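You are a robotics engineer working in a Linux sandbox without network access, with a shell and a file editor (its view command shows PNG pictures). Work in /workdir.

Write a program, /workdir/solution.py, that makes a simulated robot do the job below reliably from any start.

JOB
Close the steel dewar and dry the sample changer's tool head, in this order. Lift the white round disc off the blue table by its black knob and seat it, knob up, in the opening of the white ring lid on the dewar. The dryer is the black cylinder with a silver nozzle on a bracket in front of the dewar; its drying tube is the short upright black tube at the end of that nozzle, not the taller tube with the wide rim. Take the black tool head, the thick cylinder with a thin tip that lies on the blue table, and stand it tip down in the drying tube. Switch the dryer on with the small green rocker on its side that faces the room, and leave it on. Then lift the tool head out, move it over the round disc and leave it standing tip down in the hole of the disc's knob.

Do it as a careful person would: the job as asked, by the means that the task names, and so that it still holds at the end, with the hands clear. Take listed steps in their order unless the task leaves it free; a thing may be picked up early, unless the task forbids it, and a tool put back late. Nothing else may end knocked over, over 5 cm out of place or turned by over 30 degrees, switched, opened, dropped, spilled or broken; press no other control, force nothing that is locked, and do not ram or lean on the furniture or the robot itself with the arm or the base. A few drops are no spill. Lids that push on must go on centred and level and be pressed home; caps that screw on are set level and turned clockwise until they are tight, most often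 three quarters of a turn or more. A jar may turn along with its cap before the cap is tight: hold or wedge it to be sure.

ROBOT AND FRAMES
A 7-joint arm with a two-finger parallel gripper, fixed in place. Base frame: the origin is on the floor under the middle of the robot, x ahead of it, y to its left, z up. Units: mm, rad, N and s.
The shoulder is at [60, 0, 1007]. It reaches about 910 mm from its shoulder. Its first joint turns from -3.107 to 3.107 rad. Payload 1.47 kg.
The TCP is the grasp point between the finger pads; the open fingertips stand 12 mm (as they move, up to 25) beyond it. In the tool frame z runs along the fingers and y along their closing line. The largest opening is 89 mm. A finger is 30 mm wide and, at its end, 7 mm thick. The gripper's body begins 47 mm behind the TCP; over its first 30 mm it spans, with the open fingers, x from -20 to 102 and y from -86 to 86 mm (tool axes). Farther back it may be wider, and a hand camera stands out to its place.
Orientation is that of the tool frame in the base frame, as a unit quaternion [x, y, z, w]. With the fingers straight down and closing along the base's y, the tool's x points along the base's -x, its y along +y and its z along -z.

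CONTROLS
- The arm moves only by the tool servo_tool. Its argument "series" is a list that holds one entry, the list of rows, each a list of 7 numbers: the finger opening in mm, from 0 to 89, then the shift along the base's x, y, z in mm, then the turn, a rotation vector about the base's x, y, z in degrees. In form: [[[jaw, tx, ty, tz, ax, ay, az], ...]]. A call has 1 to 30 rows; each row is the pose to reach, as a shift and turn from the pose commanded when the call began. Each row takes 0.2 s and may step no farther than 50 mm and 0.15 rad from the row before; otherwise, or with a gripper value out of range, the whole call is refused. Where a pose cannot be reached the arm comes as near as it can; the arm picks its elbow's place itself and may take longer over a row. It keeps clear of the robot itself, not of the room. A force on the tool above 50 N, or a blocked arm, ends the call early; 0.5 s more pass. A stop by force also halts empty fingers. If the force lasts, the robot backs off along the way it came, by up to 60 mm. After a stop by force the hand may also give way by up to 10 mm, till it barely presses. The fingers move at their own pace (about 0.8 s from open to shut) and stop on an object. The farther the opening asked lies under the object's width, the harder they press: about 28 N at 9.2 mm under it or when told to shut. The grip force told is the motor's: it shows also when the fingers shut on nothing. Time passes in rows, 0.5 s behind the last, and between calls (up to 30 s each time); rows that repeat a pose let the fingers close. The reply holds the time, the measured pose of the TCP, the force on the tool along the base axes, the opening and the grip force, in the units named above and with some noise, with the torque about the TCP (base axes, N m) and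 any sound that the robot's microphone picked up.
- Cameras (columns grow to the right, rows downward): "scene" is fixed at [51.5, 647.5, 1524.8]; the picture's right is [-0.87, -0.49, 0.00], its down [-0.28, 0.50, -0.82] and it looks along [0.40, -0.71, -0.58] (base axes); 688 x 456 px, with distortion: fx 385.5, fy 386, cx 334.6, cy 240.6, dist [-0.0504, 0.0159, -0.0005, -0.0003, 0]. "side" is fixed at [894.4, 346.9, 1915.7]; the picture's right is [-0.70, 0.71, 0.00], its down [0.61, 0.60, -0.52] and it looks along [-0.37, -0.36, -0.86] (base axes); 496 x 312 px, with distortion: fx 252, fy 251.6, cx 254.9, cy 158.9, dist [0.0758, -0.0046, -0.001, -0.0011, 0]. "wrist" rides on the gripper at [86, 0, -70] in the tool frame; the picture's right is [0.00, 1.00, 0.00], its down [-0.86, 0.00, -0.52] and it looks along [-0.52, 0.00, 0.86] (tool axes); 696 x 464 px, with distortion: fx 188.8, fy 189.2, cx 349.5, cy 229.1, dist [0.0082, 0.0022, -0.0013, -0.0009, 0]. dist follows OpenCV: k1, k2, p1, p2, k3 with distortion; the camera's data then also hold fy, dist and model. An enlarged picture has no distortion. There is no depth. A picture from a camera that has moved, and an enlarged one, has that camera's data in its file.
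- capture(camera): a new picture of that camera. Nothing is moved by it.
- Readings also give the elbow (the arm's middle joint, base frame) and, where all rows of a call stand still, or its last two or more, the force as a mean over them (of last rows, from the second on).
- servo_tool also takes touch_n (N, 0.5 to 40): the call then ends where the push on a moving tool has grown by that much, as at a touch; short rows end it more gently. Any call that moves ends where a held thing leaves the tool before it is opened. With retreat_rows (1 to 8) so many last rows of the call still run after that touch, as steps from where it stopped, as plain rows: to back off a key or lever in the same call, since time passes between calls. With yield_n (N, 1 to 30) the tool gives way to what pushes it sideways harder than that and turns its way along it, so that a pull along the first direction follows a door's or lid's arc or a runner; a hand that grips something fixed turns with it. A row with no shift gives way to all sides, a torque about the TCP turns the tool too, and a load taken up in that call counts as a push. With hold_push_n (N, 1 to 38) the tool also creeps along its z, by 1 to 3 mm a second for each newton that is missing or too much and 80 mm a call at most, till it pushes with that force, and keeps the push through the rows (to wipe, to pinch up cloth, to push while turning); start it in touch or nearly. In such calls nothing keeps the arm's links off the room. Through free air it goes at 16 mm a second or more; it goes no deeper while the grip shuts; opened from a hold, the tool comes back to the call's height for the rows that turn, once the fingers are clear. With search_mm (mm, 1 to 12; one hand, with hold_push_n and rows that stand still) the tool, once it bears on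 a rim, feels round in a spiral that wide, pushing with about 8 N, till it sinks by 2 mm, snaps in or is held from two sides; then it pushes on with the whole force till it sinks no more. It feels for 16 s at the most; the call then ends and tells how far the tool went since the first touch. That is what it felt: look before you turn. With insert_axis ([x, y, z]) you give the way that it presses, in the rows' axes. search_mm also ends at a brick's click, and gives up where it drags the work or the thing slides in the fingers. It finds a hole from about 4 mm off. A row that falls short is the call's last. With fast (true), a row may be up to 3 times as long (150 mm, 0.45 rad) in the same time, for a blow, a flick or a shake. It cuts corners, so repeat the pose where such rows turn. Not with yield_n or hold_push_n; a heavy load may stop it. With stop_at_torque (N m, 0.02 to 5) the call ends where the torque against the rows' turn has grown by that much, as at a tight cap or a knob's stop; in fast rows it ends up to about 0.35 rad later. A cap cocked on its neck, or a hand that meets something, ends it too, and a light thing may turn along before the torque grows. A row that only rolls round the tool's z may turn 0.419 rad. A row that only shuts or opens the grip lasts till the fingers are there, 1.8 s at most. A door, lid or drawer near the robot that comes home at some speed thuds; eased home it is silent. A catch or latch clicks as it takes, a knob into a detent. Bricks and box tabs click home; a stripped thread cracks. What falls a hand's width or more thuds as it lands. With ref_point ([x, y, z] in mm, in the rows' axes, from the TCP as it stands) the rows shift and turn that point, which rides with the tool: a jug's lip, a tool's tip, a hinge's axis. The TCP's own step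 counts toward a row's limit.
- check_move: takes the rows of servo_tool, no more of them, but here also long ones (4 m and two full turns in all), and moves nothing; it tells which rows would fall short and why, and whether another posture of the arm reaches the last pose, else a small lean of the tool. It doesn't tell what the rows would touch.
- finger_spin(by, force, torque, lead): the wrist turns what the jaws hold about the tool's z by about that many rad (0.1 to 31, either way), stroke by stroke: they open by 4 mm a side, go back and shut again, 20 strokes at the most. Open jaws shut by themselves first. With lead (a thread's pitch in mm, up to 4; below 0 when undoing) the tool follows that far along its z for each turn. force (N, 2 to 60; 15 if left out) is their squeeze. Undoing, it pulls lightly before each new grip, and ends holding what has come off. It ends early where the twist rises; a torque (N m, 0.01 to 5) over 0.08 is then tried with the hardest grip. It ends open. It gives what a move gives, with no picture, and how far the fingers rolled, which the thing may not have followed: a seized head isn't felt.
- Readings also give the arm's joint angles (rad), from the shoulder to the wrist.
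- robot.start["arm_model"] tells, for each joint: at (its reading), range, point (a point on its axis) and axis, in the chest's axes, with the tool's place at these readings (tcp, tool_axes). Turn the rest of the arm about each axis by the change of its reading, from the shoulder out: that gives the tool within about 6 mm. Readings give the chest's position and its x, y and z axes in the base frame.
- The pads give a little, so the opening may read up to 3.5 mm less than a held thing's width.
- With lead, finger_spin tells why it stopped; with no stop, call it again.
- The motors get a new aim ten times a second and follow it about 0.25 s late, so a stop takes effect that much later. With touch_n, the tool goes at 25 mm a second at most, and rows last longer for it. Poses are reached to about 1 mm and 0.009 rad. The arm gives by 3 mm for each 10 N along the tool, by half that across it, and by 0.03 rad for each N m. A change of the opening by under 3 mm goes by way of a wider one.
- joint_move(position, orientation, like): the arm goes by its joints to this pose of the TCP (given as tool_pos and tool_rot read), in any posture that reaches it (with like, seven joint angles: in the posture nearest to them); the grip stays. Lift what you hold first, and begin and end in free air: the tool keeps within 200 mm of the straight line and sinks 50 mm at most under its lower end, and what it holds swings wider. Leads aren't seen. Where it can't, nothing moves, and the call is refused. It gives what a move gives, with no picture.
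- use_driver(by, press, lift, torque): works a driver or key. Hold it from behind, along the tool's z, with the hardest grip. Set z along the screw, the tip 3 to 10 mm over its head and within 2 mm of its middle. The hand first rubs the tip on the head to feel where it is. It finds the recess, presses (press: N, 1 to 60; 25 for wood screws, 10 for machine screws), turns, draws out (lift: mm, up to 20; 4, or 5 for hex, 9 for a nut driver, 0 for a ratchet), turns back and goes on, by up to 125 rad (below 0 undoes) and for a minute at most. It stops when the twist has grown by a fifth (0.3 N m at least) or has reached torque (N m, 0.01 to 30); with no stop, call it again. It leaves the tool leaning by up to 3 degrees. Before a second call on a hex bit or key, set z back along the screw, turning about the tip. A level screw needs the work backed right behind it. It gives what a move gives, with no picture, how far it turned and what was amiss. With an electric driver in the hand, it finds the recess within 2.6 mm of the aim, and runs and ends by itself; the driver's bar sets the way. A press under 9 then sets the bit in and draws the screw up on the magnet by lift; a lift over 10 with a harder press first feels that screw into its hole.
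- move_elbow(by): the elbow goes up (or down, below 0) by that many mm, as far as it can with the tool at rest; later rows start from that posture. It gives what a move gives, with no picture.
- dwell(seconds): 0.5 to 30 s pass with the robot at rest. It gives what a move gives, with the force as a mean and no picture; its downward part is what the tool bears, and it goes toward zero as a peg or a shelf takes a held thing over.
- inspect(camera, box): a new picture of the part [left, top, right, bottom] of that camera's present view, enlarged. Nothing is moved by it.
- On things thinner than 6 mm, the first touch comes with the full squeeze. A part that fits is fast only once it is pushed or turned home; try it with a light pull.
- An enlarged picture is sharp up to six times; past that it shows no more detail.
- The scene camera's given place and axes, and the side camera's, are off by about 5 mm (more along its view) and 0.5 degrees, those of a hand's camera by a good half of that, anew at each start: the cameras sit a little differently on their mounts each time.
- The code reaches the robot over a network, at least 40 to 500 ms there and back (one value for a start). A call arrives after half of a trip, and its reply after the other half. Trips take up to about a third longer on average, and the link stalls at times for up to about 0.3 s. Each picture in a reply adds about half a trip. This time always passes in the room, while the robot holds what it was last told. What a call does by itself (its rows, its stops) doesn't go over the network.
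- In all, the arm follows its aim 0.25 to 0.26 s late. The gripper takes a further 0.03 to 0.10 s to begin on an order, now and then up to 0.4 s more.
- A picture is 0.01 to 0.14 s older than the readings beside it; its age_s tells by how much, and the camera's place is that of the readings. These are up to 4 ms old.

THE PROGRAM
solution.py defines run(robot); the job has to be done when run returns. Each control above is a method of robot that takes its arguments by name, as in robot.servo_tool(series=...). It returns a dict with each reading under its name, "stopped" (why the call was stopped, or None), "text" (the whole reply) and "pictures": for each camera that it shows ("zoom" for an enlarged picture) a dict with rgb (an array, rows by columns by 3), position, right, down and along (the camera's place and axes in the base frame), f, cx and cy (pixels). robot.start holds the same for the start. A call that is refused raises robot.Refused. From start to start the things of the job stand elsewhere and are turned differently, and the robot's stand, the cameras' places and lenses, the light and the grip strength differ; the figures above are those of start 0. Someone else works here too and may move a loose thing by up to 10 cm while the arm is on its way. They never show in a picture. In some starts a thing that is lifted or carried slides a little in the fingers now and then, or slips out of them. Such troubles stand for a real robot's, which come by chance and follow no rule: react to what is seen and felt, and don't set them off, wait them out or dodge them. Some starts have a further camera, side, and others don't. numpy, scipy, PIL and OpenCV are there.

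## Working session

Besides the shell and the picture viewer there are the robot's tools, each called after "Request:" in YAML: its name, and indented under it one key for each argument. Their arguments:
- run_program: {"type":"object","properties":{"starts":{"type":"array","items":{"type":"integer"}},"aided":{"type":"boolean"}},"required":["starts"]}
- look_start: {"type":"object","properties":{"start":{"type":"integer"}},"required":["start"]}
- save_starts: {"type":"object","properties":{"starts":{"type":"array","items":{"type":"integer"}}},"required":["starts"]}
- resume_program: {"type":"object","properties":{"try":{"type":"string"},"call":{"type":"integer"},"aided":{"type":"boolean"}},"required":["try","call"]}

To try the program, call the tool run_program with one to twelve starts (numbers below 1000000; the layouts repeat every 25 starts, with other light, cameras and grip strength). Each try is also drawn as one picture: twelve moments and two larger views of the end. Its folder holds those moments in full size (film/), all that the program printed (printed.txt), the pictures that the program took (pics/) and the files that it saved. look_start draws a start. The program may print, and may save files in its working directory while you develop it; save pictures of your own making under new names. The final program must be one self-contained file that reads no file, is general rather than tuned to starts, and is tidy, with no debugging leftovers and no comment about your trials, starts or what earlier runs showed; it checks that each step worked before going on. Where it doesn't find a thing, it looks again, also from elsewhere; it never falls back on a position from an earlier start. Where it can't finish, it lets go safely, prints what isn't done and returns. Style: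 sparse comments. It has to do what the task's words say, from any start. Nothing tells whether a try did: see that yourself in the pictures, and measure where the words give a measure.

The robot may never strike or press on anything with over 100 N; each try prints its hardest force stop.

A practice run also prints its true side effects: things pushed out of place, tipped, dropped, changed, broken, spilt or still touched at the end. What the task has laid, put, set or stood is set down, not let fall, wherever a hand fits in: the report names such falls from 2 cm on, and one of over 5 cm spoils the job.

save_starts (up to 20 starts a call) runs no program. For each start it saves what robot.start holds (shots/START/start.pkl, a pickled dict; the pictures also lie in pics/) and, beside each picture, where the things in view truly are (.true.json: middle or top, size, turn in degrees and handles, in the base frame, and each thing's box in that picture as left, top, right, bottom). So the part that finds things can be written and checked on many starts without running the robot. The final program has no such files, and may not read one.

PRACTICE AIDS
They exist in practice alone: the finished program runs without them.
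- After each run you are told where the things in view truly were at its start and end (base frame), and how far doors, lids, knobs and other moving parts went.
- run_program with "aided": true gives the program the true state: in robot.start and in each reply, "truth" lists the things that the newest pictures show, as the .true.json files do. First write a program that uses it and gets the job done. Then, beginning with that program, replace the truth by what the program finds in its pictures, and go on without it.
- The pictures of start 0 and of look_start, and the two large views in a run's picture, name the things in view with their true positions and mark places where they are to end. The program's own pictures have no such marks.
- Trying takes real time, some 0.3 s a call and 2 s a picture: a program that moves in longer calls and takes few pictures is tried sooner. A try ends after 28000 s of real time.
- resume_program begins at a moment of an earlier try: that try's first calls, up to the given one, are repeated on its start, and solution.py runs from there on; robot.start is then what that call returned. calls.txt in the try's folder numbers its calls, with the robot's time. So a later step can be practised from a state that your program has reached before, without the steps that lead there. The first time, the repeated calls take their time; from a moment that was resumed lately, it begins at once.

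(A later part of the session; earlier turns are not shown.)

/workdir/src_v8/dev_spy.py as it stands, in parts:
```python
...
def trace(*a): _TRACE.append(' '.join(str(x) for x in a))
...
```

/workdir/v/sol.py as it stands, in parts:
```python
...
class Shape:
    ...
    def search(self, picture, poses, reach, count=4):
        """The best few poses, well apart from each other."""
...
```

Request:
resume_program:
  try: "066_start41"
  call: 79
  aided: true

```text
start 41: the program ran to its end; ended at 222 s after 17 calls; force stops 0; side effects: tool head on the floor; picture: runs/067_start41/film.png
truly, at the start (base frame, mm): round disc middle [266.0, 649.0, 815.0], turned 132.0 degrees; ring lid seat top [528.0, 362.0, 1008.0], turned -45.0 degrees; tool head middle [56.0, 795.0, 825.0], turned -45.0 degrees; drying tube top [628.0, -84.0, 882.0], turned -45.0 degrees; disc port top [266.0, 649.0, 786.0], turned 132.0 degrees
truly, at the end (base frame, mm): round disc middle [529.0, 359.0, 1023.0], turned 44.0 degrees; ring lid seat top [529.0, 359.0, 1008.0], turned -46.0 degrees; tool head middle [470.0, -1021.0, 18.0], turned 161.0 degrees; drying tube top [628.0, -84.0, 882.0], turned -45.0 degrees; disc port top [529.0, 359.0, 994.0], turned 44.0 degrees; arm power lead middle [783.0, 78.0, 804.0]; arm signal lead middle [800.0, 56.0, 802.0]; control pendant middle [887.0, -49.0, 835.0], turned -45.0 degrees; red stop button middle [905.0, 5.0, 860.0], slid to 0.0 (shut 0.0, open 5.0); arm power plug middle [809.0, 126.0, 816.0], turned -112.0 degrees; arm signal plug middle [856.0, 120.0, 805.0], turned -108.0 degrees
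truly, parts that move: right mirror knob turns from -150 (shut) to 150 (open) degrees: 40 at the start, 40 to 40 on the way, 40 at the end; goniometer turntable turns from -16 (shut) to 16 (open) degrees: 0 at the start, 0 to 0 on the way, 0 at the end; red stop button slides from 0 (shut) to 5 (open) mm: 0 at the start, 0 to 0 on the way, 0 at the end
in [41.  0. 88.] tilt 88 31.6 [-0.4, 0.3, -3.0] | tool [21. -1. 57.] t 11
loose [41.  0. 88.] tilt 89 35.3 [0.4, 0.7, -4.8] | tool [16. -2. 53.] t 6
open [42.  0. 87.] tilt 89 88.7 [-0.6, 0.0, -4.2] | tool [17. -1. 52.] t 6
ducked [27.  2. 66.] tilt 70 88.7 [-0.7, -0.8, 0.8] | tool [-343. -886. -908.] t 83
back [13.  1. 71.] tilt 70 88.7 [-0.2, -0.6, 0.4] | tool [-343. -886. -908.] t 83
back [-1.  1. 76.] tilt 70 88.7 [0.5, -1.0, 0.5] | tool [-343. -886. -908.] t 83
back [-15.   1.  82.] tilt 70 88.7 [0.0, 0.1, -0.1] | tool [-343. -886. -908.] t 83
back [-30.   1.  87.] tilt 70 88.7 [0.9, 0.0, -0.4] | tool [-343. -886. -908.] t 83
```

```bash
cd /workdir && cat > t65.py <<'E'
import re,sys
for run in sys.argv[1:]:
    L=open('runs/'+run+'/trace.txt').read().splitlines()
    a=[i for i,l in enumerate(L) if l.startswith('>> carry_tool')][0]
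    b=[i for i,l in enumerate(L) if l.startswith('>> view_standing')][0]
    print('==',run)
    for l in L[a:b+4]:
        if l.startswith('>>') or 'dwell' in l: continue
        l=re.sub(r'\| round disc .*?\|','|',l); l=re.sub(r' q=\[.*?\]','',l).replace('stopped in row','STOP').replace('the force on the tool changed by as much as was asked; the commanded po','touch').replace(', ',' ')
        if 'BEST held' in l and float(re.search(r'q=(\S+)',l).group(1))<0.75: continue
        print(l[:120])
E
python3 t65.py 066_start31 066_start34 063_start55 063_start57
```

```text
== 066_start31
#64 servo t=148 p=[139.9 770.1 1015.4] F=[-0.1 0.8 -3.7] o=29.2  
#65 joint t=152 p=[139.0 770.9 1199.7] F=[0.0 -0.2 -4.0] o=30.7  
#66 joint t=155 p=[621.3 416.5 1209.0] F=[0.1 0.3 -4.0] o=30.7  
#67 joint t=157 p=[663.0 -120.9 1200.4] F=[0.5 0.4 -3.5] o=30.7  
#68 joint t=159 p=[663.4 -119.9 1091.6] F=[-0.1 -0.4 -3.9] o=30.7  
#70 inspect held_tool | tool head [633.0 -125.0 1055.0] t2 y20.0
      BEST held_tool q=0.89 [81.8 -0.0 -33.9] tilt 85.0 az -0
      BEST held_tool q=0.89 [81.7 -0.0 -34.0] tilt 84.9 az -0
#71 servo t=166 p=[699.7 -113.6 1063.3] F=[1.2 -0.3 -4.3] o=30.7  
#73 inspect still_holds | tool head [667.0 -120.0 1028.0] t2 y20.0
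      STILL q=0.89
#74 servo t=169 p=[706.2 -112.0 1038.6] F=[0.0 0.6 -4.0] o=30.7  
#76 inspect still_holds | tool head [671.0 -118.0 1006.0] t6 y20.0
      STILL q=0.84
#77 servo t=174 p=[700.3 -114.6 1012.7] F=[-0.4 -0.2 -4.6] o=30.7  
#78 servo t=176 p=[700.6 -113.2 1012.2] F=[0.0 0.6 0.5] o=34.5  
#79 servo t=177 p=[700.4 -113.3 1011.4] F=[-0.4 0.4 0.5] o=34.5  
#80 servo t=179 p=[700.1 -113.4 1011.1] F=[-0.3 0.1 0.3] o=88.7  
#81 servo t=181 p=[684.2 -115.2 993.7] F=[-0.9 0.0 0.1] o=88.7  
#83 servo t=184 p=[628.6 -124.0 1013.9] F=[-0.6 -0.5 0.5] o=88.7  
#84 servo t=186 p=[590.9 -80.6 1059.6] F=[0.2 0.6 0.2] o=88.7  
#85 servo t=187 p=[591.1 -80.8 1059.4] F=[-0.1 0.5 -0.8] o=88.7  
#86 inspect standing_tool | tool head [664.0 -116.0 976.0] t9 y20.0
      BEST standing_tool q=0.91 [665.5 -121.0 928.4] tilt 8.1 az -122
== 066_start34
#65 servo t=142 p=[103.9 734.9 1014.6] F=[0.5 -0.9 -4.2] o=32.1  
#66 joint t=145 p=[104.2 735.4 1199.7] F=[0.5 0.6 -3.5] o=32.1  
#67 joint t=148 p=[476.0 549.5 1207.0] F=[0.7 -0.8 -4.4] o=32.1  
#68 joint t=151 p=[665.8 207.3 1206.3] F=[0.2 0.0 -4.2] o=32.1  
#69 joint t=153 p=[629.1 -153.8 1199.9] F=[-0.7 -0.6 -5.0] o=32.1  
#70 joint t=155 p=[628.4 -154.3 1091.9] F=[-1.0 -0.3 -3.7] o=32.1  
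#72 inspect held_tool | tool head [598.0 -160.0 1051.0] t3 y20.0
!! stand_tool after call 72: the tool head is not seen in the fingers
#74 servo t=163 p=[628.1 -154.4 1132.4] F=[0.2 0.3 -4.9] o=32.1  
#75 joint t=164 p=[634.8 -129.8 1091.8] F=[0.2 0.2 -4.3] o=32.1  
#77 inspect held_tool | tool head [605.0 -137.0 1051.0] t3 y22.0
      BEST held_tool q=0.89 [85.6 -4.5 -33.4] tilt 86.0 az -2
#78 servo t=170 p=[663.3 -150.9 1068.3] F=[0.0 -0.8 -4.0] o=32.1  
#80 inspect still_holds | tool head [630.0 -155.0 1029.0] t3 y20.0
      STILL q=0.71
#81 servo t=174 p=[671.2 -150.1 1043.4] F=[-0.2 -0.2 -4.5] o=32.1  
#83 inspect still_holds | tool head [636.0 -155.0 1007.0] t6 y20.0
      STILL q=0.89
#84 servo t=178 p=[666.1 -150.4 1013.3] F=[-0.1 -0.5 -0.9] o=32.1  
#85 servo t=181 p=[666.1 -150.4 1013.5] F=[-0.2 0.9 0.7] o=34.8  
#86 servo t=182 p=[665.5 -151.2 1011.2] F=[-0.4 -0.2 0.3] o=34.8  
#87 servo t=183 p=[665.5 -151.2 1011.2] F=[-0.3 -0.5 -0.4] o=88.8  
#88 servo t=186 p=[649.9 -152.1 994.2] F=[-1.2 -0.1 0.7] o=88.8  
#90 servo t=189 p=[592.5 -157.5 1013.6] F=[-0.1 -0.1 -0.2] o=88.8  
#91 servo t=190 p=[558.7 -110.5 1060.2] F=[-0.6 0.3 -0.5] o=88.8  
#92 servo t=191 p=[559.0 -110.8 1060.0] F=[0.7 -0.3 0.5] o=88.8  
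#93 inspect standing_tool | tool head [622.0 -156.0 975.0] t0 y20.0
      BEST standing_tool q=0.84 [627.5 -154.4 927.6] tilt 1.4 az -10
== 063_start55
#106 servo t=217 p=[101.7 777.6 1013.1] F=[0.5 0.0 -4.4] o=32.3  
#107 joint t=221 p=[101.2 777.7 1200.5] F=[-0.2 -0.5 -4.3] o=32.3  
#108 joint t=224 p=[587.0 432.8 1216.7] F=[-0.7 -0.3 -4.1] o=32.3  
#109 joint t=226 p=[627.4 -85.5 1200.7] F=[0.2 -0.1 -4.0] o=32.3  
#110 joint t=228 p=[628.0 -84.2 1092.6] F=[0.0 -0.8 -4.7] o=32.4  
#112 inspect held_tool | tool head [597.0 -85.0 1052.0] t6 y14.0
      BEST held_tool q=0.81 [84.8 9.5 -34.7] tilt 85.4 az 5
      BEST held_tool q=0.86 [84.6 9.5 -35.3] tilt 84.2 az 5
#113 servo t=234 p=[667.3 -77.3 1067.7] F=[0.4 0.1 -3.9] o=32.4  
#115 inspect still_holds | tool head [634.0 -83.0 1029.0] t3 y14.0
      STILL q=0.79
#116 servo t=237 p=[673.4 -75.6 1043.9] F=[0.1 0.2 -4.0] o=32.4  
#118 inspect still_holds | tool head [638.0 -82.0 1008.0] t7 y14.0
      STILL q=0.84
#119 servo t=242 p=[666.0 -77.9 1013.2] F=[0.4 -0.7 -2.7] o=32.4  
#120 servo t=244 p=[665.7 -77.5 1012.6] F=[-0.9 -0.4 -0.1] o=88.8  
#121 servo t=246 p=[650.0 -80.5 994.2] F=[-0.4 -0.1 0.8] o=88.8  
#123 servo t=249 p=[594.5 -91.7 1015.5] F=[-0.3 0.1 -0.7] o=88.8  
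#124 servo t=250 p=[553.9 -48.6 1062.0] F=[0.8 0.2 0.9] o=88.8  
#125 servo t=251 p=[553.9 -48.5 1062.1] F=[0.3 0.7 0.2] o=88.8  
#126 inspect standing_tool | tool head [627.0 -84.0 975.0] t0 y14.0
      BEST standing_tool q=0.89 [631.9 -83.3 927.9] tilt 1.6 az -11
== 063_start57
#66 servo t=128 p=[645.6 447.5 1013.9] F=[0.9 -0.8 -4.9] o=31.5  
#67 joint t=131 p=[644.5 447.6 1200.0] F=[1.1 -0.4 -4.4] o=31.8  
#68 joint t=134 p=[738.1 -130.3 1203.4] F=[0.0 0.7 -3.6] o=31.8  
#69 joint t=137 p=[386.5 -553.4 1199.8] F=[0.7 -1.0 -3.7] o=31.8  
#70 joint t=140 p=[385.0 -553.1 1092.4] F=[0.5 -0.4 -3.4] o=31.8  
#72 inspect held_tool | tool head [362.0 -532.0 1051.0] t5 y-1.0
      BEST held_tool q=0.94 [84.8 8.3 -35.9] tilt 83.5 az 4
      BEST held_tool q=0.94 [84.8 8.3 -35.9] tilt 83.5 az 4
#73 servo t=146 p=[414.0 -580.6 1066.7] F=[-0.6 -0.2 -3.9] o=31.8  
#75 inspect still_holds | tool head [387.0 -560.0 1028.0] t4 y-2.0
      STILL q=0.89
#76 servo t=149 p=[419.4 -585.7 1042.6] F=[0.4 -0.3 -3.5] o=31.8  
#78 inspect still_holds | tool head [391.0 -563.0 1006.0] t8 y-2.0
      STILL q=0.84
#79 servo t=153 p=[412.2 -580.7 1013.4] F=[-0.9 -0.3 -4.4] o=31.8  
#80 servo t=155 p=[411.6 -580.4 1014.2] F=[0.1 0.9 0.8] o=88.6  
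#81 servo t=157 p=[399.2 -569.7 994.5] F=[-0.6 0.2 -0.5] o=88.6  
#83 servo t=160 p=[357.1 -532.6 1015.4] F=[0.0 -0.6 -0.2] o=88.6  
#84 servo t=161 p=[367.3 -471.4 1060.4] F=[0.1 0.2 -0.1] o=88.9  
#85 servo t=162 p=[367.1 -471.6 1061.3] F=[-0.3 -0.2 -0.5] o=88.9  
#86 inspect standing_tool | tool head [380.0 -555.0 975.0] t0 y-2.0
      BEST standing_tool q=0.84 [384.5 -555.4 928.0] tilt 0.9 az -72
```

```bash
cd /workdir; cat mk.sh; wc -l src/*.py | tail -50; cat src/d_job.py
```

```text
# sh mk.sh dev | final
cd /workdir
if [ "$1" = final ]; then cat src/a_base.py src/b_arm.py src/c_vision.py src/d_job.py > solution.py
else cat src/a_base.py src/b_arm.py src/c_vision.py src/d_job.py src/dev_spy.py src/dev_wrap.py > solution.py; fi
python3 -c "import ast;ast.parse(open('/workdir/solution.py').read())" && wc -l solution.py
   89 src/a_base.py
  135 src/aided_main.py
  200 src/b_arm.py
  301 src/c_vision.py
  401 src/d_job.py
   33 src/dev_spy.py
   40 src/dev_wrap.py
   18 src/exp10.py
   35 src/exp11.py
   27 src/exp12.py
   41 src/exp13.py
   13 src/exp14.py
   30 src/exp15.py
   32 src/exp16.py
   22 src/exp17.py
   25 src/exp18.py
   24 src/exp19.py
   26 src/exp2.py
   15 src/exp20.py
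   33 src/exp21.py
   36 src/exp22.py
   33 src/exp23.py
    8 src/exp24.py
    9 src/exp25.py
    4 src/exp26.py
   14 src/exp27.py
   11 src/exp28.py
   26 src/exp29.py
   31 src/exp3.py
   13 src/exp30.py
   22 src/exp4.py
   15 src/exp5.py
   20 src/exp6.py
   21 src/exp7.py
   32 src/exp8.py
   32 src/exp9.py
   36 src/exp_main.py
 1903 total


def lying(place):
    """The tool head on the table: it rests on its thick end and its tip."""
    return Pose(at_height(place, TABLE + 16), aim(0, 83)[:, 2])


def camera_clear(pos, rot, hole):
    """The position, raised as far as it takes for the camera to stay above what surrounds the hole."""
    return at_height(pos, max(pos[2], hole[2] - 19 - (rot @ CAMERA_CORNER)[2]))


class Job:
    def __init__(self, robot):
        self.robot = robot
        self.arm = Arm(robot)
        self.eye = Eye(robot, self.arm)
        self.lid = self.tube = self.knob = self.along_table = None
        self.knob_side = 0  # a second grip on the knob comes from another side
        self.view_offsets = cycle((0, 25, -30))  # and a second look at the held tool head from another place
        self.disc_hints, self.tool_hints = [], []
        self.tool_hole = None  # the hole in which the tool head may be standing
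        self.taken_at = None  # the hand's pose when it shut on what it holds
        self.disc_axis = None  # of the held disc, in the tool frame

    def sightings(self, thing, height):
        """Where the first pictures seem to show a thing, the likeliest place first."""
        poses = Pose(grid(at_height(self.arm.model.shoulder, height), 820, thing.step))
        scores = [thing.sketch.match(Picture(data), poses, 0.9 * thing.step)
                  for data in self.robot.start["pictures"].values()]
        return [Pose(poses.origin[score.argmax()]) for score in sorted(scores, key=np.max, reverse=True)]

    def find_lid(self):
        _, rough = self.eye.locate(self.sightings(LID, SEAT), LID)
        self.lid = self.eye.calibrate(Pose(at_height(rough.origin, SEAT))).origin
        self.disc_hints = self.sightings(DISC, TABLE)

    def find_tube(self):
        toward_tube = heading(bearing(self.disc_hints[0].origin - self.lid) + 150)
        _, tube = self.eye.locate([Pose(at_height(self.lid + 450 * toward_tube, MOUTH))], TUBE)
        self.eye.face(tube.origin, -20, 40, 240)
        tube = self.eye.measure(TUBE, tube, half=6)
        if tube is None:
            raise Trouble("the drying tube is not where it was first seen")
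        self.tube, self.along_table = tube.origin, bearing(self.lid - tube.origin) + 32.3

    def on_table(self, distance, height=TABLE):
        """A place in the table's clear strip between the hose and the lamps, this far from the lid's middle."""
        return at_height(self.lid + distance * heading(self.along_table - 2.7), height)

    def seat_disc(self):
        if not self.arm.holding:
            self.take_disc()
        self.check_knob()
        if norm((self.arm.pos - self.lid)[:2]) > 200:
            self.carry_disc()
        self.lay_disc()
        self.eye.face(self.lid, 0, 30, 250)
        disc = self.eye.measure(DISC, Pose(self.lid))
        if not disc or norm(disc.origin - self.lid) > 7 or disc.origin[2] > SEAT + 1.7 or angle(disc.axis, UP) > 1.2:
            raise Trouble("the disc does not lie in its seat")
        self.knob = at_height(disc.origin, SEAT + KNOB_TOP)

    def find_disc(self):
        thing, disc = self.eye.locate(self.disc_hints, DISC, UPTURNED_DISC)
        if thing is UPTURNED_DISC:
            self.turn_disc_over(disc.origin)
            _, disc = self.eye.locate(self.disc_hints, DISC)
        self.disc_hints.insert(0, Pose(disc.origin))
        return disc

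    def turn_disc_over(self, centre):
        """Pinches the rim of a disc that fell on its knob, rolls it over and lays it down like a page."""
        arm = self.arm
        azimuth = arm.radial(centre) - np.interp(norm((centre - arm.model.shoulder)[:2]), [400, 500], [60, 33])
        beside = at_height(centre, TABLE + 40) - 120 * heading(azimuth)
        arm.go(beside + 90 * UP, aim(azimuth, 52, -90))
        arm.grip(44)
        arm.line(beside, step=8, touch=3)
        arm.feel(41 * heading(azimuth), 4, step=4)
        self.shut()
        arm.move(at_height(arm.pos, TABLE + 170), step=10)
        if not 3 < arm.opening < 12:
            raise Trouble("the fingers missed the rim of the upturned disc")
        centre = self.on_table(385)
        self.disc_hints.insert(0, Pose(centre))
        azimuth = arm.radial(centre) - 65
        over = centre - 43 * heading(azimuth)
        for roll in (-90, 0, 90):
            arm.travel(over + 170 * UP, aim(azimuth, 52, roll))
        arm.line(over + 100 * UP, step=6, touch=1.5)
        arm.grip(44)
        arm.line(over - 40 * heading(azimuth) + 42 * UP, step=6, touch=6)
        arm.move(arm.pos - 45 * heading(azimuth), step=8)
        arm.move(arm.pos - 60 * arm.rot[:, 2] + 60 * UP)
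        arm.grip(OPEN)

    def disc_grasp(self, disc):
        """Fingertips flat on the disc; beside the dewar, the camera is turned away from it."""
        arm, outward, above = self.arm, disc.origin - self.lid, disc.at(50)
        azimuth = bearing(outward) if norm(outward) > 200 else arm.radial(above)
        tilt = swing(UP, disc.axis) if angle(disc.axis, UP) > 1.5 else np.eye(3)
        rot = tilt @ aim(azimuth + self.knob_side, 0)
        if not arm.reaches(above, rot):
            rot = arm.leaned(above, tilt @ aim(arm.radial(above), 0))
        return disc.at(DISC_TOP) - fingertip(80) * rot[:, 2], rot

    def take_disc(self):
        """The knob is a cone that holds only at its foot, so the fingertips go down onto the disc."""
        arm = self.arm
        disc = self.find_disc()
        grasp, rot = self.disc_grasp(disc)
        arm.go(arm.within_reach(grasp + 90 * UP, rot), rot)
        arm.grip(80)
        disc = self.eye.measure(DISC, disc)
        if not disc:
            raise Trouble("the disc is no longer where it was")
        grasp, rot = self.disc_grasp(disc)
        arm.move(arm.within_reach(grasp + 45 * UP, rot), rot)
        arm.move(grasp + 28 * UP, step=10)
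        touched = arm.feel(-36 * UP, 3, step=3)
        there = self.eye.measure(DISC, disc, half=6)
        if not touched or not there or norm((there.origin - disc.origin)[:2]) > 4 or arm.pos[2] > grasp[2] + 6:
            raise Trouble("the knob is not between the fingers")
        arm.line(arm.commanded[0] - 2 * UP)
        self.shut()
        self.knob_side, self.disc_axis = 22 - self.knob_side, disc.axis @ arm.rot
        arm.line(arm.pos + 32 * UP, step=6)

    def disc_at(self, centre, azimuth, pitch=0.0):
        """The hand's pose that holds the disc there, with the camera toward the azimuth."""
        rot = turn(-pitch * heading(azimuth)) @ aim(azimuth, 0) @ swing(self.disc_axis, -UP)
        rot = self.arm.leaned(centre + 30 * UP, rot)
        return centre - (fingertip(72) + DISC_TOP) * rot[:, 2], rot

    def carry_disc(self):
        """Raises the disc beside the dewar and takes it closely over the flange and the lid's edge. One finger
        leads and one follows, so that a disc that slides is borne at once and stays between them."""
        arm = self.arm
        foot, *ramp = (self.disc_at(self.on_table(*place), self.along_table - 90, pitch) for *place, pitch in RAMP)
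        arm.move(at_height(foot[0], arm.pos[2]), step=15)
        self.check_knob()
        arm.move(*foot, step=20)
        self.check_knob()
        self.disc_hints.insert(0, Pose(self.lid))
        if arm.path(ramp, step=30):
            raise Trouble("the disc did not get over the flange")
        self.check_knob()

    def check_knob(self):
        if self.arm.opening < KNOB_GRIP or self.arm.weight() < 1.2:
            self.let_go()
            raise Trouble("the knob slid in the fingers")

    def lay_disc(self):
        arm = self.arm
        seated, rot = self.disc_at(self.lid, bearing(arm.rot[:, 0]))
        arm.move(seated + 16 * UP, rot, step=15)
        arm.feel(-24 * UP, 9)
        if arm.holding and arm.pos[2] > seated[2] + 2:
            arm.settle()
        arm.grip(82)
        above = arm.pos + 40 * UP
        arm.move(above, arm.leaned(above, rot), step=10)
        arm.grip(OPEN)

    def shut(self):
        self.arm.grip(SHUT)
        self.taken_at = self.arm.pos, self.arm.rot

    def let_go(self):
        """Lowers whatever is between the fingers until it is borne, and opens."""
        if self.arm.jaw == SHUT and self.arm.opening > 4:
            self.arm.feel((TABLE - self.arm.pos[2]) * UP, 3, step=4)
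        self.arm.grip(OPEN)

    def stand_tool(self, hole):
        if not self.arm.holding:
            tool = None if self.tool_hole is None else self.view_standing_tool(self.tool_hole)
            if tool:
                self.take_standing_tool(tool, self.tool_hole)
            else:
                self.take_lying_tool()
        self.carry_tool(hole)
        self.insert_tool(hole)
        self.release_tool(hole)
        tool = self.view_standing_tool(hole)
        if not tool or angle(tool.axis, -UP) > 7:
            raise Trouble("the tool head does not stand upright in the hole")

    def facing_hole(self, hole, tilt=SLANT):
        """The hand at a hole, with the camera underneath and beside the dryer's nozzle."""
        return aim(self.arm.radial(hole) + 20, tilt, 180)

    def stand_back(self, hole):
        """A place from which the camera sees all of the tool head in a hole, clear of the taller tube."""
        rot = self.facing_hole(hole)
        return hole + 110 * UP - 70 * rot[:, 2] + 50 * rot[:, 1], rot

    def view_standing_tool(self, hole):
        pos, rot = self.stand_back(hole)
        if norm(pos - self.arm.pos) > 80:
            self.arm.go(pos, rot, CARRY)
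        for shift in ([0, 0, 0], [0, 25, 0], [-25, 0, -25]):
            self.arm.move(pos + rot @ shift, rot)
            tool = self.eye.standing_tool(hole)
            if tool:
                return tool
        return None

    def reach_neck(self, tool, rot, short):
        self.arm.move(tool.at(NECK) - 65 * rot[:, 2], rot)
        if self.arm.line(tool.at(NECK) - short * rot[:, 2], step=10, touch=5):
            raise Trouble("the fingers met something on their way to the tool head")

    def lift_tool(self, pos, rot):
        arm = self.arm
        self.shut()
        if not 25 < arm.opening < 33:
            arm.grip(OPEN)
            raise Trouble("the fingers missed the tool head's neck")
        arm.line(pos, rot, step=6)
        if not 25 < arm.opening < 33 or arm.weight() < 1.8:
            self.let_go()
            raise Trouble("the tool head did not come up with the hand")

    def take_standing_tool(self, tool, hole):
        tilt = min(SLANT, 6 + angle(tool.axis, self.facing_hole(hole)[:, 2]))  # keeps the camera off the lid
        self.reach_neck(tool, swing(-UP, tool.axis) @ self.facing_hole(hole, tilt), 0)
        held = Pose((tool.origin - self.arm.pos) @ self.arm.rot, tool.axis @ self.arm.rot)
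        self.lift_tool(*self.tool_in_hole(held, hole, 12))
        self.arm.move(*self.tool_in_hole(held, hole, -10), step=8)

    def take_lying_tool(self):
        arm = self.arm
        _, tool = self.eye.locate(self.tool_hints + [lying(self.on_table(600))], TOOL)
        self.tool_hints = [lying(tool.origin)]
        rot = arm.leaned(tool.at(NECK) + 30 * UP, aim(bearing(tool.axis), 83 - SLANT))
        arm.go(arm.within_reach(tool.at(NECK) - 110 * rot[:, 2], rot), rot)
        tool = self.confirm_tool(tool)
        self.reach_neck(tool, rot, 6)
        self.confirm_tool(tool)
        self.lift_tool(arm.pos + 8 * UP, rot)
        self.roll_tool(tool)

    def roll_tool(self, tool):
        """Low over the table and away from its edge, rolls the hand until the collar rests on a finger."""
        arm = self.arm
        spot = at_height(self.lid + 615 * heading(self.along_table - 1.3), TABLE + 44)
        yaw = wrap(arm.radial(spot) - 10 - bearing(tool.axis))
        first, last = turn(yaw * UP) @ arm.rot, aim(arm.radial(spot) + 35, 92, 120)
        spot = arm.within_reach(spot, blend(first, last, 0.15), bend=0.7)
        arm.move(spot + abs(yaw) / 3 * UP, blend(first, last, 0.15), step=15)
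        if self.eye.held_tool().at(NECK)[2] > 13:
            raise Trouble("the tool head slid toward the fingertips")
        arm.travel(spot + 10 * UP, blend(first, last, 0.45))
        upright = spot + 130 * UP, self.facing_hole(spot, 95)
        if arm.path([(spot + 15 * UP, blend(first, last, 0.72)), (spot + 34 * UP, last), upright], twist=8.4):
            raise Trouble("the tool head did not come upright")

    def confirm_tool(self, before):
        tool = self.eye.measure(TOOL, before, half=9)
        if not tool or norm(tool.at(NECK) - before.at(NECK)) > 6:
            raise Trouble("the tool head is no longer where it was")
        return tool

    def tool_in_hole(self, held, hole, depth):
        """The hand's pose with the tip this deep in a hole. The deeper it is, the more upright the tool head."""
        slant = angle(held.axis, UP)
        tilt = np.interp(depth, [-10, 12, TIP], np.minimum([91, 87, 40 + slant / 2], slant + np.array([21, 16, 0])))
        rot = self.facing_hole(hole, tilt) @ turn(-bearing(held.axis) * UP)
        return camera_clear(hole - 8 * UP - rot @ held.at(TIP + 8 - depth), rot, hole), rot

    def carry_tool(self, hole):
        """On the way the fingers point a little upward: should the grip give, the collar rests on them."""
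        arm, beside = self.arm, next(self.view_offsets) * heading(self.arm.radial(hole) + 90)
        across = [at_height(arm.pos, CARRY), at_height(hole, CARRY)] if norm((arm.pos - hole)[:2]) > 120 else []
        arm.move(arm.pos + 40 * UP, step=15)
        for place in (*across, hole + 165 * UP + beside):
            rot = self.facing_hole(place, 95)
            arm.travel(arm.within_reach(place, rot), rot)

    def insert_tool(self, hole):
        arm, held = self.arm, self.eye.held_tool()
        for depth in (-10, 12):
            pos, rot = self.tool_in_hole(held, hole, depth)
            arm.line(pos, rot, step=8, touch=4)
            if not self.eye.still_holds(held):
                raise Trouble("the tool head slid in the fingers")
        if not arm.is_at(pos, rot):
            raise Trouble("the tool head's tip missed the hole")
        pos, rot = self.tool_in_hole(held, hole, TIP + 6)
        arm.line(pos, rot, step=3, touch=4)
        if arm.pos[2] > pos[2] + 22:
            raise Trouble("the tool head does not go into the hole")

    def release_tool(self, hole):
        """The loosened fingers sink clear of the collar before they open, then duck out from under the thick end."""
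        arm, rot = self.arm, self.facing_hole(hole)
        self.tool_hole = hole
        arm.grip(35)
        arm.line(camera_clear(arm.pos - 6 * UP, arm.rot, hole), step=2, touch=8)
        arm.grip(OPEN)
        arm.move(at_height(arm.pos - 17 * rot[:, 2], hole[2] - NECK), rot, step=4)
        if arm.weight() > 1.8:
            arm.grip(SHUT)
            raise Trouble("the tool head hangs on the hand")
        arm.move(arm.pos - 60 * rot[:, 2], step=15)
        arm.move(*self.stand_back(hole))

    def find_rocker(self, rot, tips):
        """Triangulates the green rocker from two places in front of the dryer."""
        guess = at_height(self.tube + 160 * heading(self.along_table + 10), MOUTH - 65)
        back, rays = -heading(bearing(rot[:, 2])), []
        for out, up in ((110, 160), (100, 20), (130, 90), (70, 120)):
            self.arm.go(guess + out * back + up * UP - tips, rot, CLEAR if not rays else TABLE)
            picture = self.eye.zoom(Pose(guess), [0], 90)
            patch = green_patch(picture)
            if patch:
                rays.append((np.eye(3) - np.outer(patch[0], patch[0]), picture.eye))
            if len(rays) == 2:
                rocker = np.linalg.solve(sum(a for a, _ in rays), sum(a @ eye for a, eye in rays))
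                if all(norm(a @ (rocker - eye)) < 4 for a, eye in rays) and norm(rocker - guess) < 90:
                    return rocker
                rays.pop(0)
        raise Trouble("the green rocker is not to be found")

    def switch_on(self):
        """Presses the rocker's upper half, marked I, with the edge of the shut fingers."""
        arm = self.arm
        facing = self.along_table - 90
        rot, inward = aim(facing - 12, 55), heading(facing)
        tips = rot @ [15, 0, fingertip(SHUT)]
        arm.move(arm.within_reach(at_height(arm.pos, CLEAR), arm.rot))
        arm.grip(SHUT)
        rocker = self.find_rocker(rot, tips)
        ready = rocker + 10 * UP - 70 * inward - tips
        arm.move(ready, rot)
        before = green_patch(self.eye.zoom(Pose(rocker), [0], 45))
        arm.move(ready + 54 * inward)
        arm.heard = ""
        arm.feel(24 * inward, 8, step=1.5)
        arm.move(ready)
        after = green_patch(self.eye.zoom(Pose(rocker), [0], 45))
        arm.move(ready - 20 * inward + 200 * UP)
        arm.grip(OPEN)
        if "click" not in arm.heard and not (before and after and after[1] > 1.08 * before[1]):
            raise Trouble("the rocker did not tip over")
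        arm.rest(10)

    def clear_hand(self):
        self.arm.move(self.arm.pos - 60 * heading(bearing(self.arm.rot[:, 2])) + 40 * UP)

    def recover(self):
        """Leaves the hand empty and free, unless it still holds its load well above the table."""
        arm = self.arm
        arm.rest(1)
        if arm.holding and arm.pos[2] > TABLE + 70:
            return
        if arm.opening > 4:
            self.let_go()
        back = arm.pos - 50 * arm.rot[:, 2]
        arm.line(at_height(back, max(back[2], TABLE + 110)), step=10)
        arm.grip(OPEN)

    def put_back(self):
        """Sets a held thing down where it was taken up, and lifts the hand."""
        arm = self.arm
        if arm.holding:
            pos, rot = self.taken_at
            arm.go(arm.within_reach(pos + 100 * UP, rot), rot, CARRY)
            arm.move(pos + 60 * UP)
        self.let_go()
        arm.move(arm.pos - 50 * arm.rot[:, 2], step=10)

    def attempt(self, name, step, tries=15):
        for _ in range(tries):
            try:
                step()
                return True
            except (Trouble, self.robot.Refused) as trouble:
                print(f"Trying to {name}: {trouble}.")
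                self.recover()
        return False


def run(robot):
    job = Job(robot)
    steps = [("find the ring lid", job.find_lid),
             ("find the drying tube", job.find_tube),
             ("seat the disc in the lid", job.seat_disc),
             ("stand the tool head in the drying tube", lambda: job.stand_tool(job.tube)),
             ("switch the dryer on", job.switch_on),
             ("stand the tool head in the knob", lambda: job.stand_tool(job.knob)),
             ("take the hand clear", job.clear_hand)]
    for done, step in enumerate(steps):
        if not job.attempt(*step):
            job.attempt("let go safely", job.put_back, tries=1)
            print("Not done:", "; ".join(name for name, _ in steps[done:]))
            return
    print("The dewar is closed, the dryer is on and the tool head stands in the disc's knob.")
```

```bash
cd /workdir; cat src/a_base.py src/b_arm.py
```

```text
"""Close the dewar, dry the tool head and stand it in the disc. Units: mm, degrees, N."""
from copy import copy
from itertools import cycle
from typing import NamedTuple

import cv2
import numpy as np
from scipy.ndimage import gaussian_filter1d
from scipy.optimize import least_squares
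from scipy.spatial.transform import Rotation

UP = np.array([0.0, 0.0, 1.0])
OPEN, SHUT = 89.0, 0.0
TABLE, SEAT, MOUTH = 800.0, 1008.0, 926.5  # heights of the table, the seat in the lid and the tube's mouth
CLEAR, CARRY = 1160.0, 1200.0  # heights at which the empty hand and the hand with the tool head cross the station
DISC_TOP, KNOB_TOP = 8.0, 31.0  # above the disc's underside
KNOB_GRIP = 68.5  # a smaller opening means that the fingers have left the knob's foot
# The disc's way from beside the flange onto the lid: distance from the lid's middle, height and pitch.
RAMP = ((332, 1004, 0), (316, 1003, 0), (295, 992, 9), (268, 988, 17), (165, 1020, 17), (138, 1024, 8), (105, 1022, 0))
TIP, NECK = 45.0, -67.0  # the tool head's tip and the grip under its collar, along its axis from its shoulder
SLANT = 70.0  # between the fingers and the held tool head, whose tip is on the camera's side
CAMERA_CORNER = np.array([108.0, 0.0, -85.0])  # in the tool frame


class Trouble(Exception):
    """A step did not work out."""


def unit(v):
    v = np.asarray(v, float)
    return v / np.linalg.norm(v, axis=-1, keepdims=True)


def norm(v):
    return float(np.linalg.norm(v))


def dot(a, b):
    return (a * b).sum(-1)


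def turn(vector):
    return Rotation.from_rotvec(vector, degrees=True).as_matrix()


def turn_vector(matrix):
    return Rotation.from_matrix(matrix).as_rotvec(degrees=True)


def bearing(v):
    return float(np.degrees(np.arctan2(v[1], v[0])))


def heading(azimuth):
    return turn(azimuth * UP)[:, 0]


def angle(a, b):
    return float(np.degrees(np.arccos(np.clip(unit(a) @ unit(b), -1, 1))))


def wrap(degrees):
    return (degrees + 180) % 360 - 180


def swing(a, b):
    """The shortest rotation that takes direction a to direction b."""
    axis = np.cross(a, b)
    return turn(unit(axis) * angle(a, b)) if norm(axis) > 1e-9 else np.eye(3)


def blend(first, last, share):
    """The orientation this far from the first to the last."""
    return turn(share * turn_vector(last @ first.T)) @ first


def aim(azimuth, tilt, roll=0.0):
    """Fingers tilted from straight down toward the azimuth; unrolled, the camera is on top."""
    return turn(azimuth * UP) @ turn([0, -tilt, 0]) @ np.diag([1.0, -1.0, -1.0]) @ turn(roll * UP)


def at_height(point, z):
    return np.array([point[0], point[1], z])


def fingertip(opening):
    """How far the fingertips stand beyond the TCP."""
    return float(np.interp(opening, [0, 28, 57, 72, 80, 89], [24.4, 25, 21.9, 18.1, 15.7, 12.4]))


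class Kinematics:
    def __init__(self, start):
        model = start["arm_model"]
        chest, origin = np.array(start["chest axes"]).T, np.array(start["chest position"])
        self.zero = np.array(model["at"])
        self.low, self.high = np.array(model["range"]).T
        self.low[5] = -0.1  # the wrist bends one way only, so it never has to flip over
        self.points = np.array(model["point"]) @ chest.T + origin
        self.axes = unit(np.array(model["axis"]) @ chest.T)
        self.tcp = chest @ model["tcp"] + origin
        self.rot = Rotation.from_matrix(chest @ np.array(model["tool_axes"]).T).as_matrix()
        self.shoulder = self.points[0]

    def forward(self, q):
        steps = Rotation.from_rotvec(self.axes * (q - self.zero)[:, None]).as_matrix()
        rot, shift, points, axes = np.eye(3), np.zeros(3), [], []
        for point, axis, step in zip(self.points, self.axes, steps):
            points.append(rot @ point + shift)
            axes.append(rot @ axis)
            shift = shift + rot @ (point - step @ point)
            rot = rot @ step
        return rot @ self.tcp + shift, rot @ self.rot, np.array(points), np.array(axes)

    def _strain(self, q):
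        """Residuals that favour an upright elbow, a plain wrist and room to the joints' ends."""
        room = np.minimum(q - self.low, self.high - q)
        stretch = max(0.0, 1.0 - q[3])
        return np.r_[q[2], 0.35 * q[4], 3 * np.maximum(0, 0.4 - room), 3 * stretch]

    def posture(self, pos, rot, near):
        """The most comfortable joint angles for a pose, or None."""
        def residuals(q):
            p, r = self.forward(q)[:2]
            return np.r_[p - pos, 4 * turn_vector(r @ rot.T), self._strain(q)]

        azimuth = np.radians(bearing(pos - self.shoulder))
        best, least = None, np.inf
        for wrist in ((0, 0.9, 0), (0, 0.9, 2.2), (0, 0.9, -2.2), (2, 0.6, 0)):
            seed = np.clip([azimuth, 0.3, 0, 1.6, *wrist], self.low + 0.1, self.high - 0.1)
            fit = least_squares(residuals, seed, bounds=(self.low, self.high), max_nfev=40, ftol=1e-4)
            cost = norm(fit.fun[6:]) ** 2 + 0.002 * norm(fit.x - near) ** 2
            if norm(fit.fun[:6]) < 1.5 and cost < least:
                best, least = fit.x, cost
        return best


class Arm:
    def __init__(self, robot):
        self.robot = robot
        self.state = robot.start
        self.model = Kinematics(robot.start)
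        self.jaw = OPEN
        self.heard = ""
        self.commanded = self.pos, self.rot

    @property
    def pos(self):
        return np.array(self.state["tool_pos"], float)

    @property
    def rot(self):
        return Rotation.from_quat(self.state["tool_rot"]).as_matrix()

    @property
    def joints(self):
        return np.array(self.state["joint angles"], float)

    @property
    def opening(self):
        return self.state["opening"]

    @property
    def holding(self):
        return self.jaw == SHUT and 20 < self.opening < 76

    def radial(self, point):
        return bearing(point - self.model.shoulder)

    def _note(self, reply, commanded):
        self.state = reply
        followed = not reply["stopped"] and self.is_at(*commanded)
        self.commanded = commanded if followed else (self.pos, self.rot)
        self.heard += " ".join(line for line in reply["text"].splitlines() if line.startswith("heard"))
        return reply["stopped"]

    def _rows(self, poses, **options):
        """Passes through the poses, one a row. Returns why it stopped early, or None."""
        for first in range(0, len(poses), 30):
            part, (pos, rot) = poses[first:first + 30], self.commanded
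            rows = [[self.jaw, *(p - pos), *turn_vector(r @ rot.T)] for p, r in part]
            stopped = self._note(self.robot.servo_tool(series=[np.round(rows, 4).tolist()], **options), part[-1])
            if stopped:
                return stopped
        return None

    def path(self, corners, step=25.0, touch=None, twist=5.0):
        """Moves the TCP straight from pose to pose. Returns why it stopped early, or None."""
        poses = []
        for (start, first), (pos, rot) in zip([self.commanded, *corners], corners):
            count = int(max(norm(pos - start) / step, norm(turn_vector(rot @ first.T)) / twist)) + 1
            poses += [(start + (pos - start) * k, blend(first, rot, k)) for k in np.arange(1, count + 1) / count]
        return self._rows(poses, **({"touch_n": touch} if touch else {}))

    def line(self, pos, rot=None, step=25.0, touch=None):
        return self.path([(pos, self.commanded[1] if rot is None else rot)], step, touch)

    def move(self, pos, rot=None, step=25.0):
        """A straight move through free air that has to arrive."""
        rot = self.commanded[1] if rot is None else rot
        stopped = self.line(pos, rot, step)
        if stopped:
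            raise Trouble("a move was stopped: " + stopped)
        if not self.is_at(pos, rot):
            self.travel(pos, rot)

    def feel(self, shift, force, step=2.0):
        """Moves slowly by the shift, or until a touch. Returns whether it touched."""
        return bool(self.line(self.commanded[0] + shift, step=step, touch=force))

    def settle(self):
        """Presses lightly and feels round until what it holds sinks into place."""
        self._rows([self.commanded] * 3, hold_push_n=8, search_mm=4)
        self.commanded = self.pos, self.rot

    def is_at(self, pos, rot):
        return norm(pos - self.pos) < 6 and norm(turn_vector(rot @ self.rot.T)) < 2.5

    def _leg(self, q, pos, rot):
        quaternion = Rotation.from_matrix(rot).as_quat()
        try:
            reply = self.robot.joint_move(position=pos.tolist(), orientation=quaternion.tolist(), like=q.tolist())
        except self.robot.Refused:
            count = int(np.abs(q - self.joints).sum() / 0.06) + 2
            poses = [self.model.forward(k)[:2] for k in np.linspace(self.joints, q, count)[1:]]
            if min(p[2] for p, _ in poses) < min(self.pos[2], pos[2]) - 50:
                raise Trouble("there is no clear way to a pose") from None
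            return self._rows(poses)
        return self._note(reply, (pos, rot))

    def travel(self, pos, rot):
        """Goes by the joints, in short legs, to a comfortable posture at the pose."""
        if self.is_at(pos, rot):
            return
        start, goal = self.joints, self.model.posture(pos, rot, self.joints)
        if goal is None:
            raise Trouble("a pose is out of reach")
        change = goal - start
        legs = int(abs(change[0] + change[2]) / 0.9) + 1
        for leg in range(1, legs + 1):
            q = start + change * leg / legs
            stopped = self._leg(q, *((pos, rot) if leg == legs else self.model.forward(q)[:2]))
            if stopped:
                raise Trouble("a move was stopped: " + stopped)
        if not self.is_at(pos, rot):
            self.line(pos, rot)
        if not self.is_at(pos, rot):
            raise Trouble("the arm fell short of a pose")

    def go(self, pos, rot, height=CLEAR):
        """Goes up, across over the furniture, and down."""
        if self.pos[2] < height - 50:
            self.move(self.within_reach(at_height(self.pos, height), self.rot))
        if pos[2] < height - 50:
            self.travel(self.within_reach(at_height(pos, height), rot), rot)
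            self.move(pos, rot)
        else:
            self.travel(pos, rot)

    def reaches(self, pos, rot, bend=0.7):
        q = self.model.posture(pos, rot, self.joints)
        return q is not None and q[3] > bend

    def within_reach(self, pos, rot, bend=1.0):
        """The position, drawn toward the robot until the elbow stays well bent."""
        inward = -heading(self.radial(pos))
        for pull in range(0, 300, 30):
            if self.reaches(pos + pull * inward, rot, bend):
                break
        return pos + pull * inward

    def leaned(self, pos, rot):
        """The orientation, leaned outward no more than it takes to reach the position."""
        for lean in range(20):
            leaned = swing(-UP, aim(self.radial(pos), lean)[:, 2]) @ rot
            if self.reaches(pos, leaned):
                return leaned
        raise Trouble("a pose is out of reach")

    def grip(self, opening):
        self.jaw = float(opening)
        self._rows([self.commanded])

    def rest(self, seconds):
        self._note(self.robot.dwell(seconds=seconds), self.commanded)

    def weight(self):
        self.rest(0.8)
        return -self.state["mean force"][2]
```

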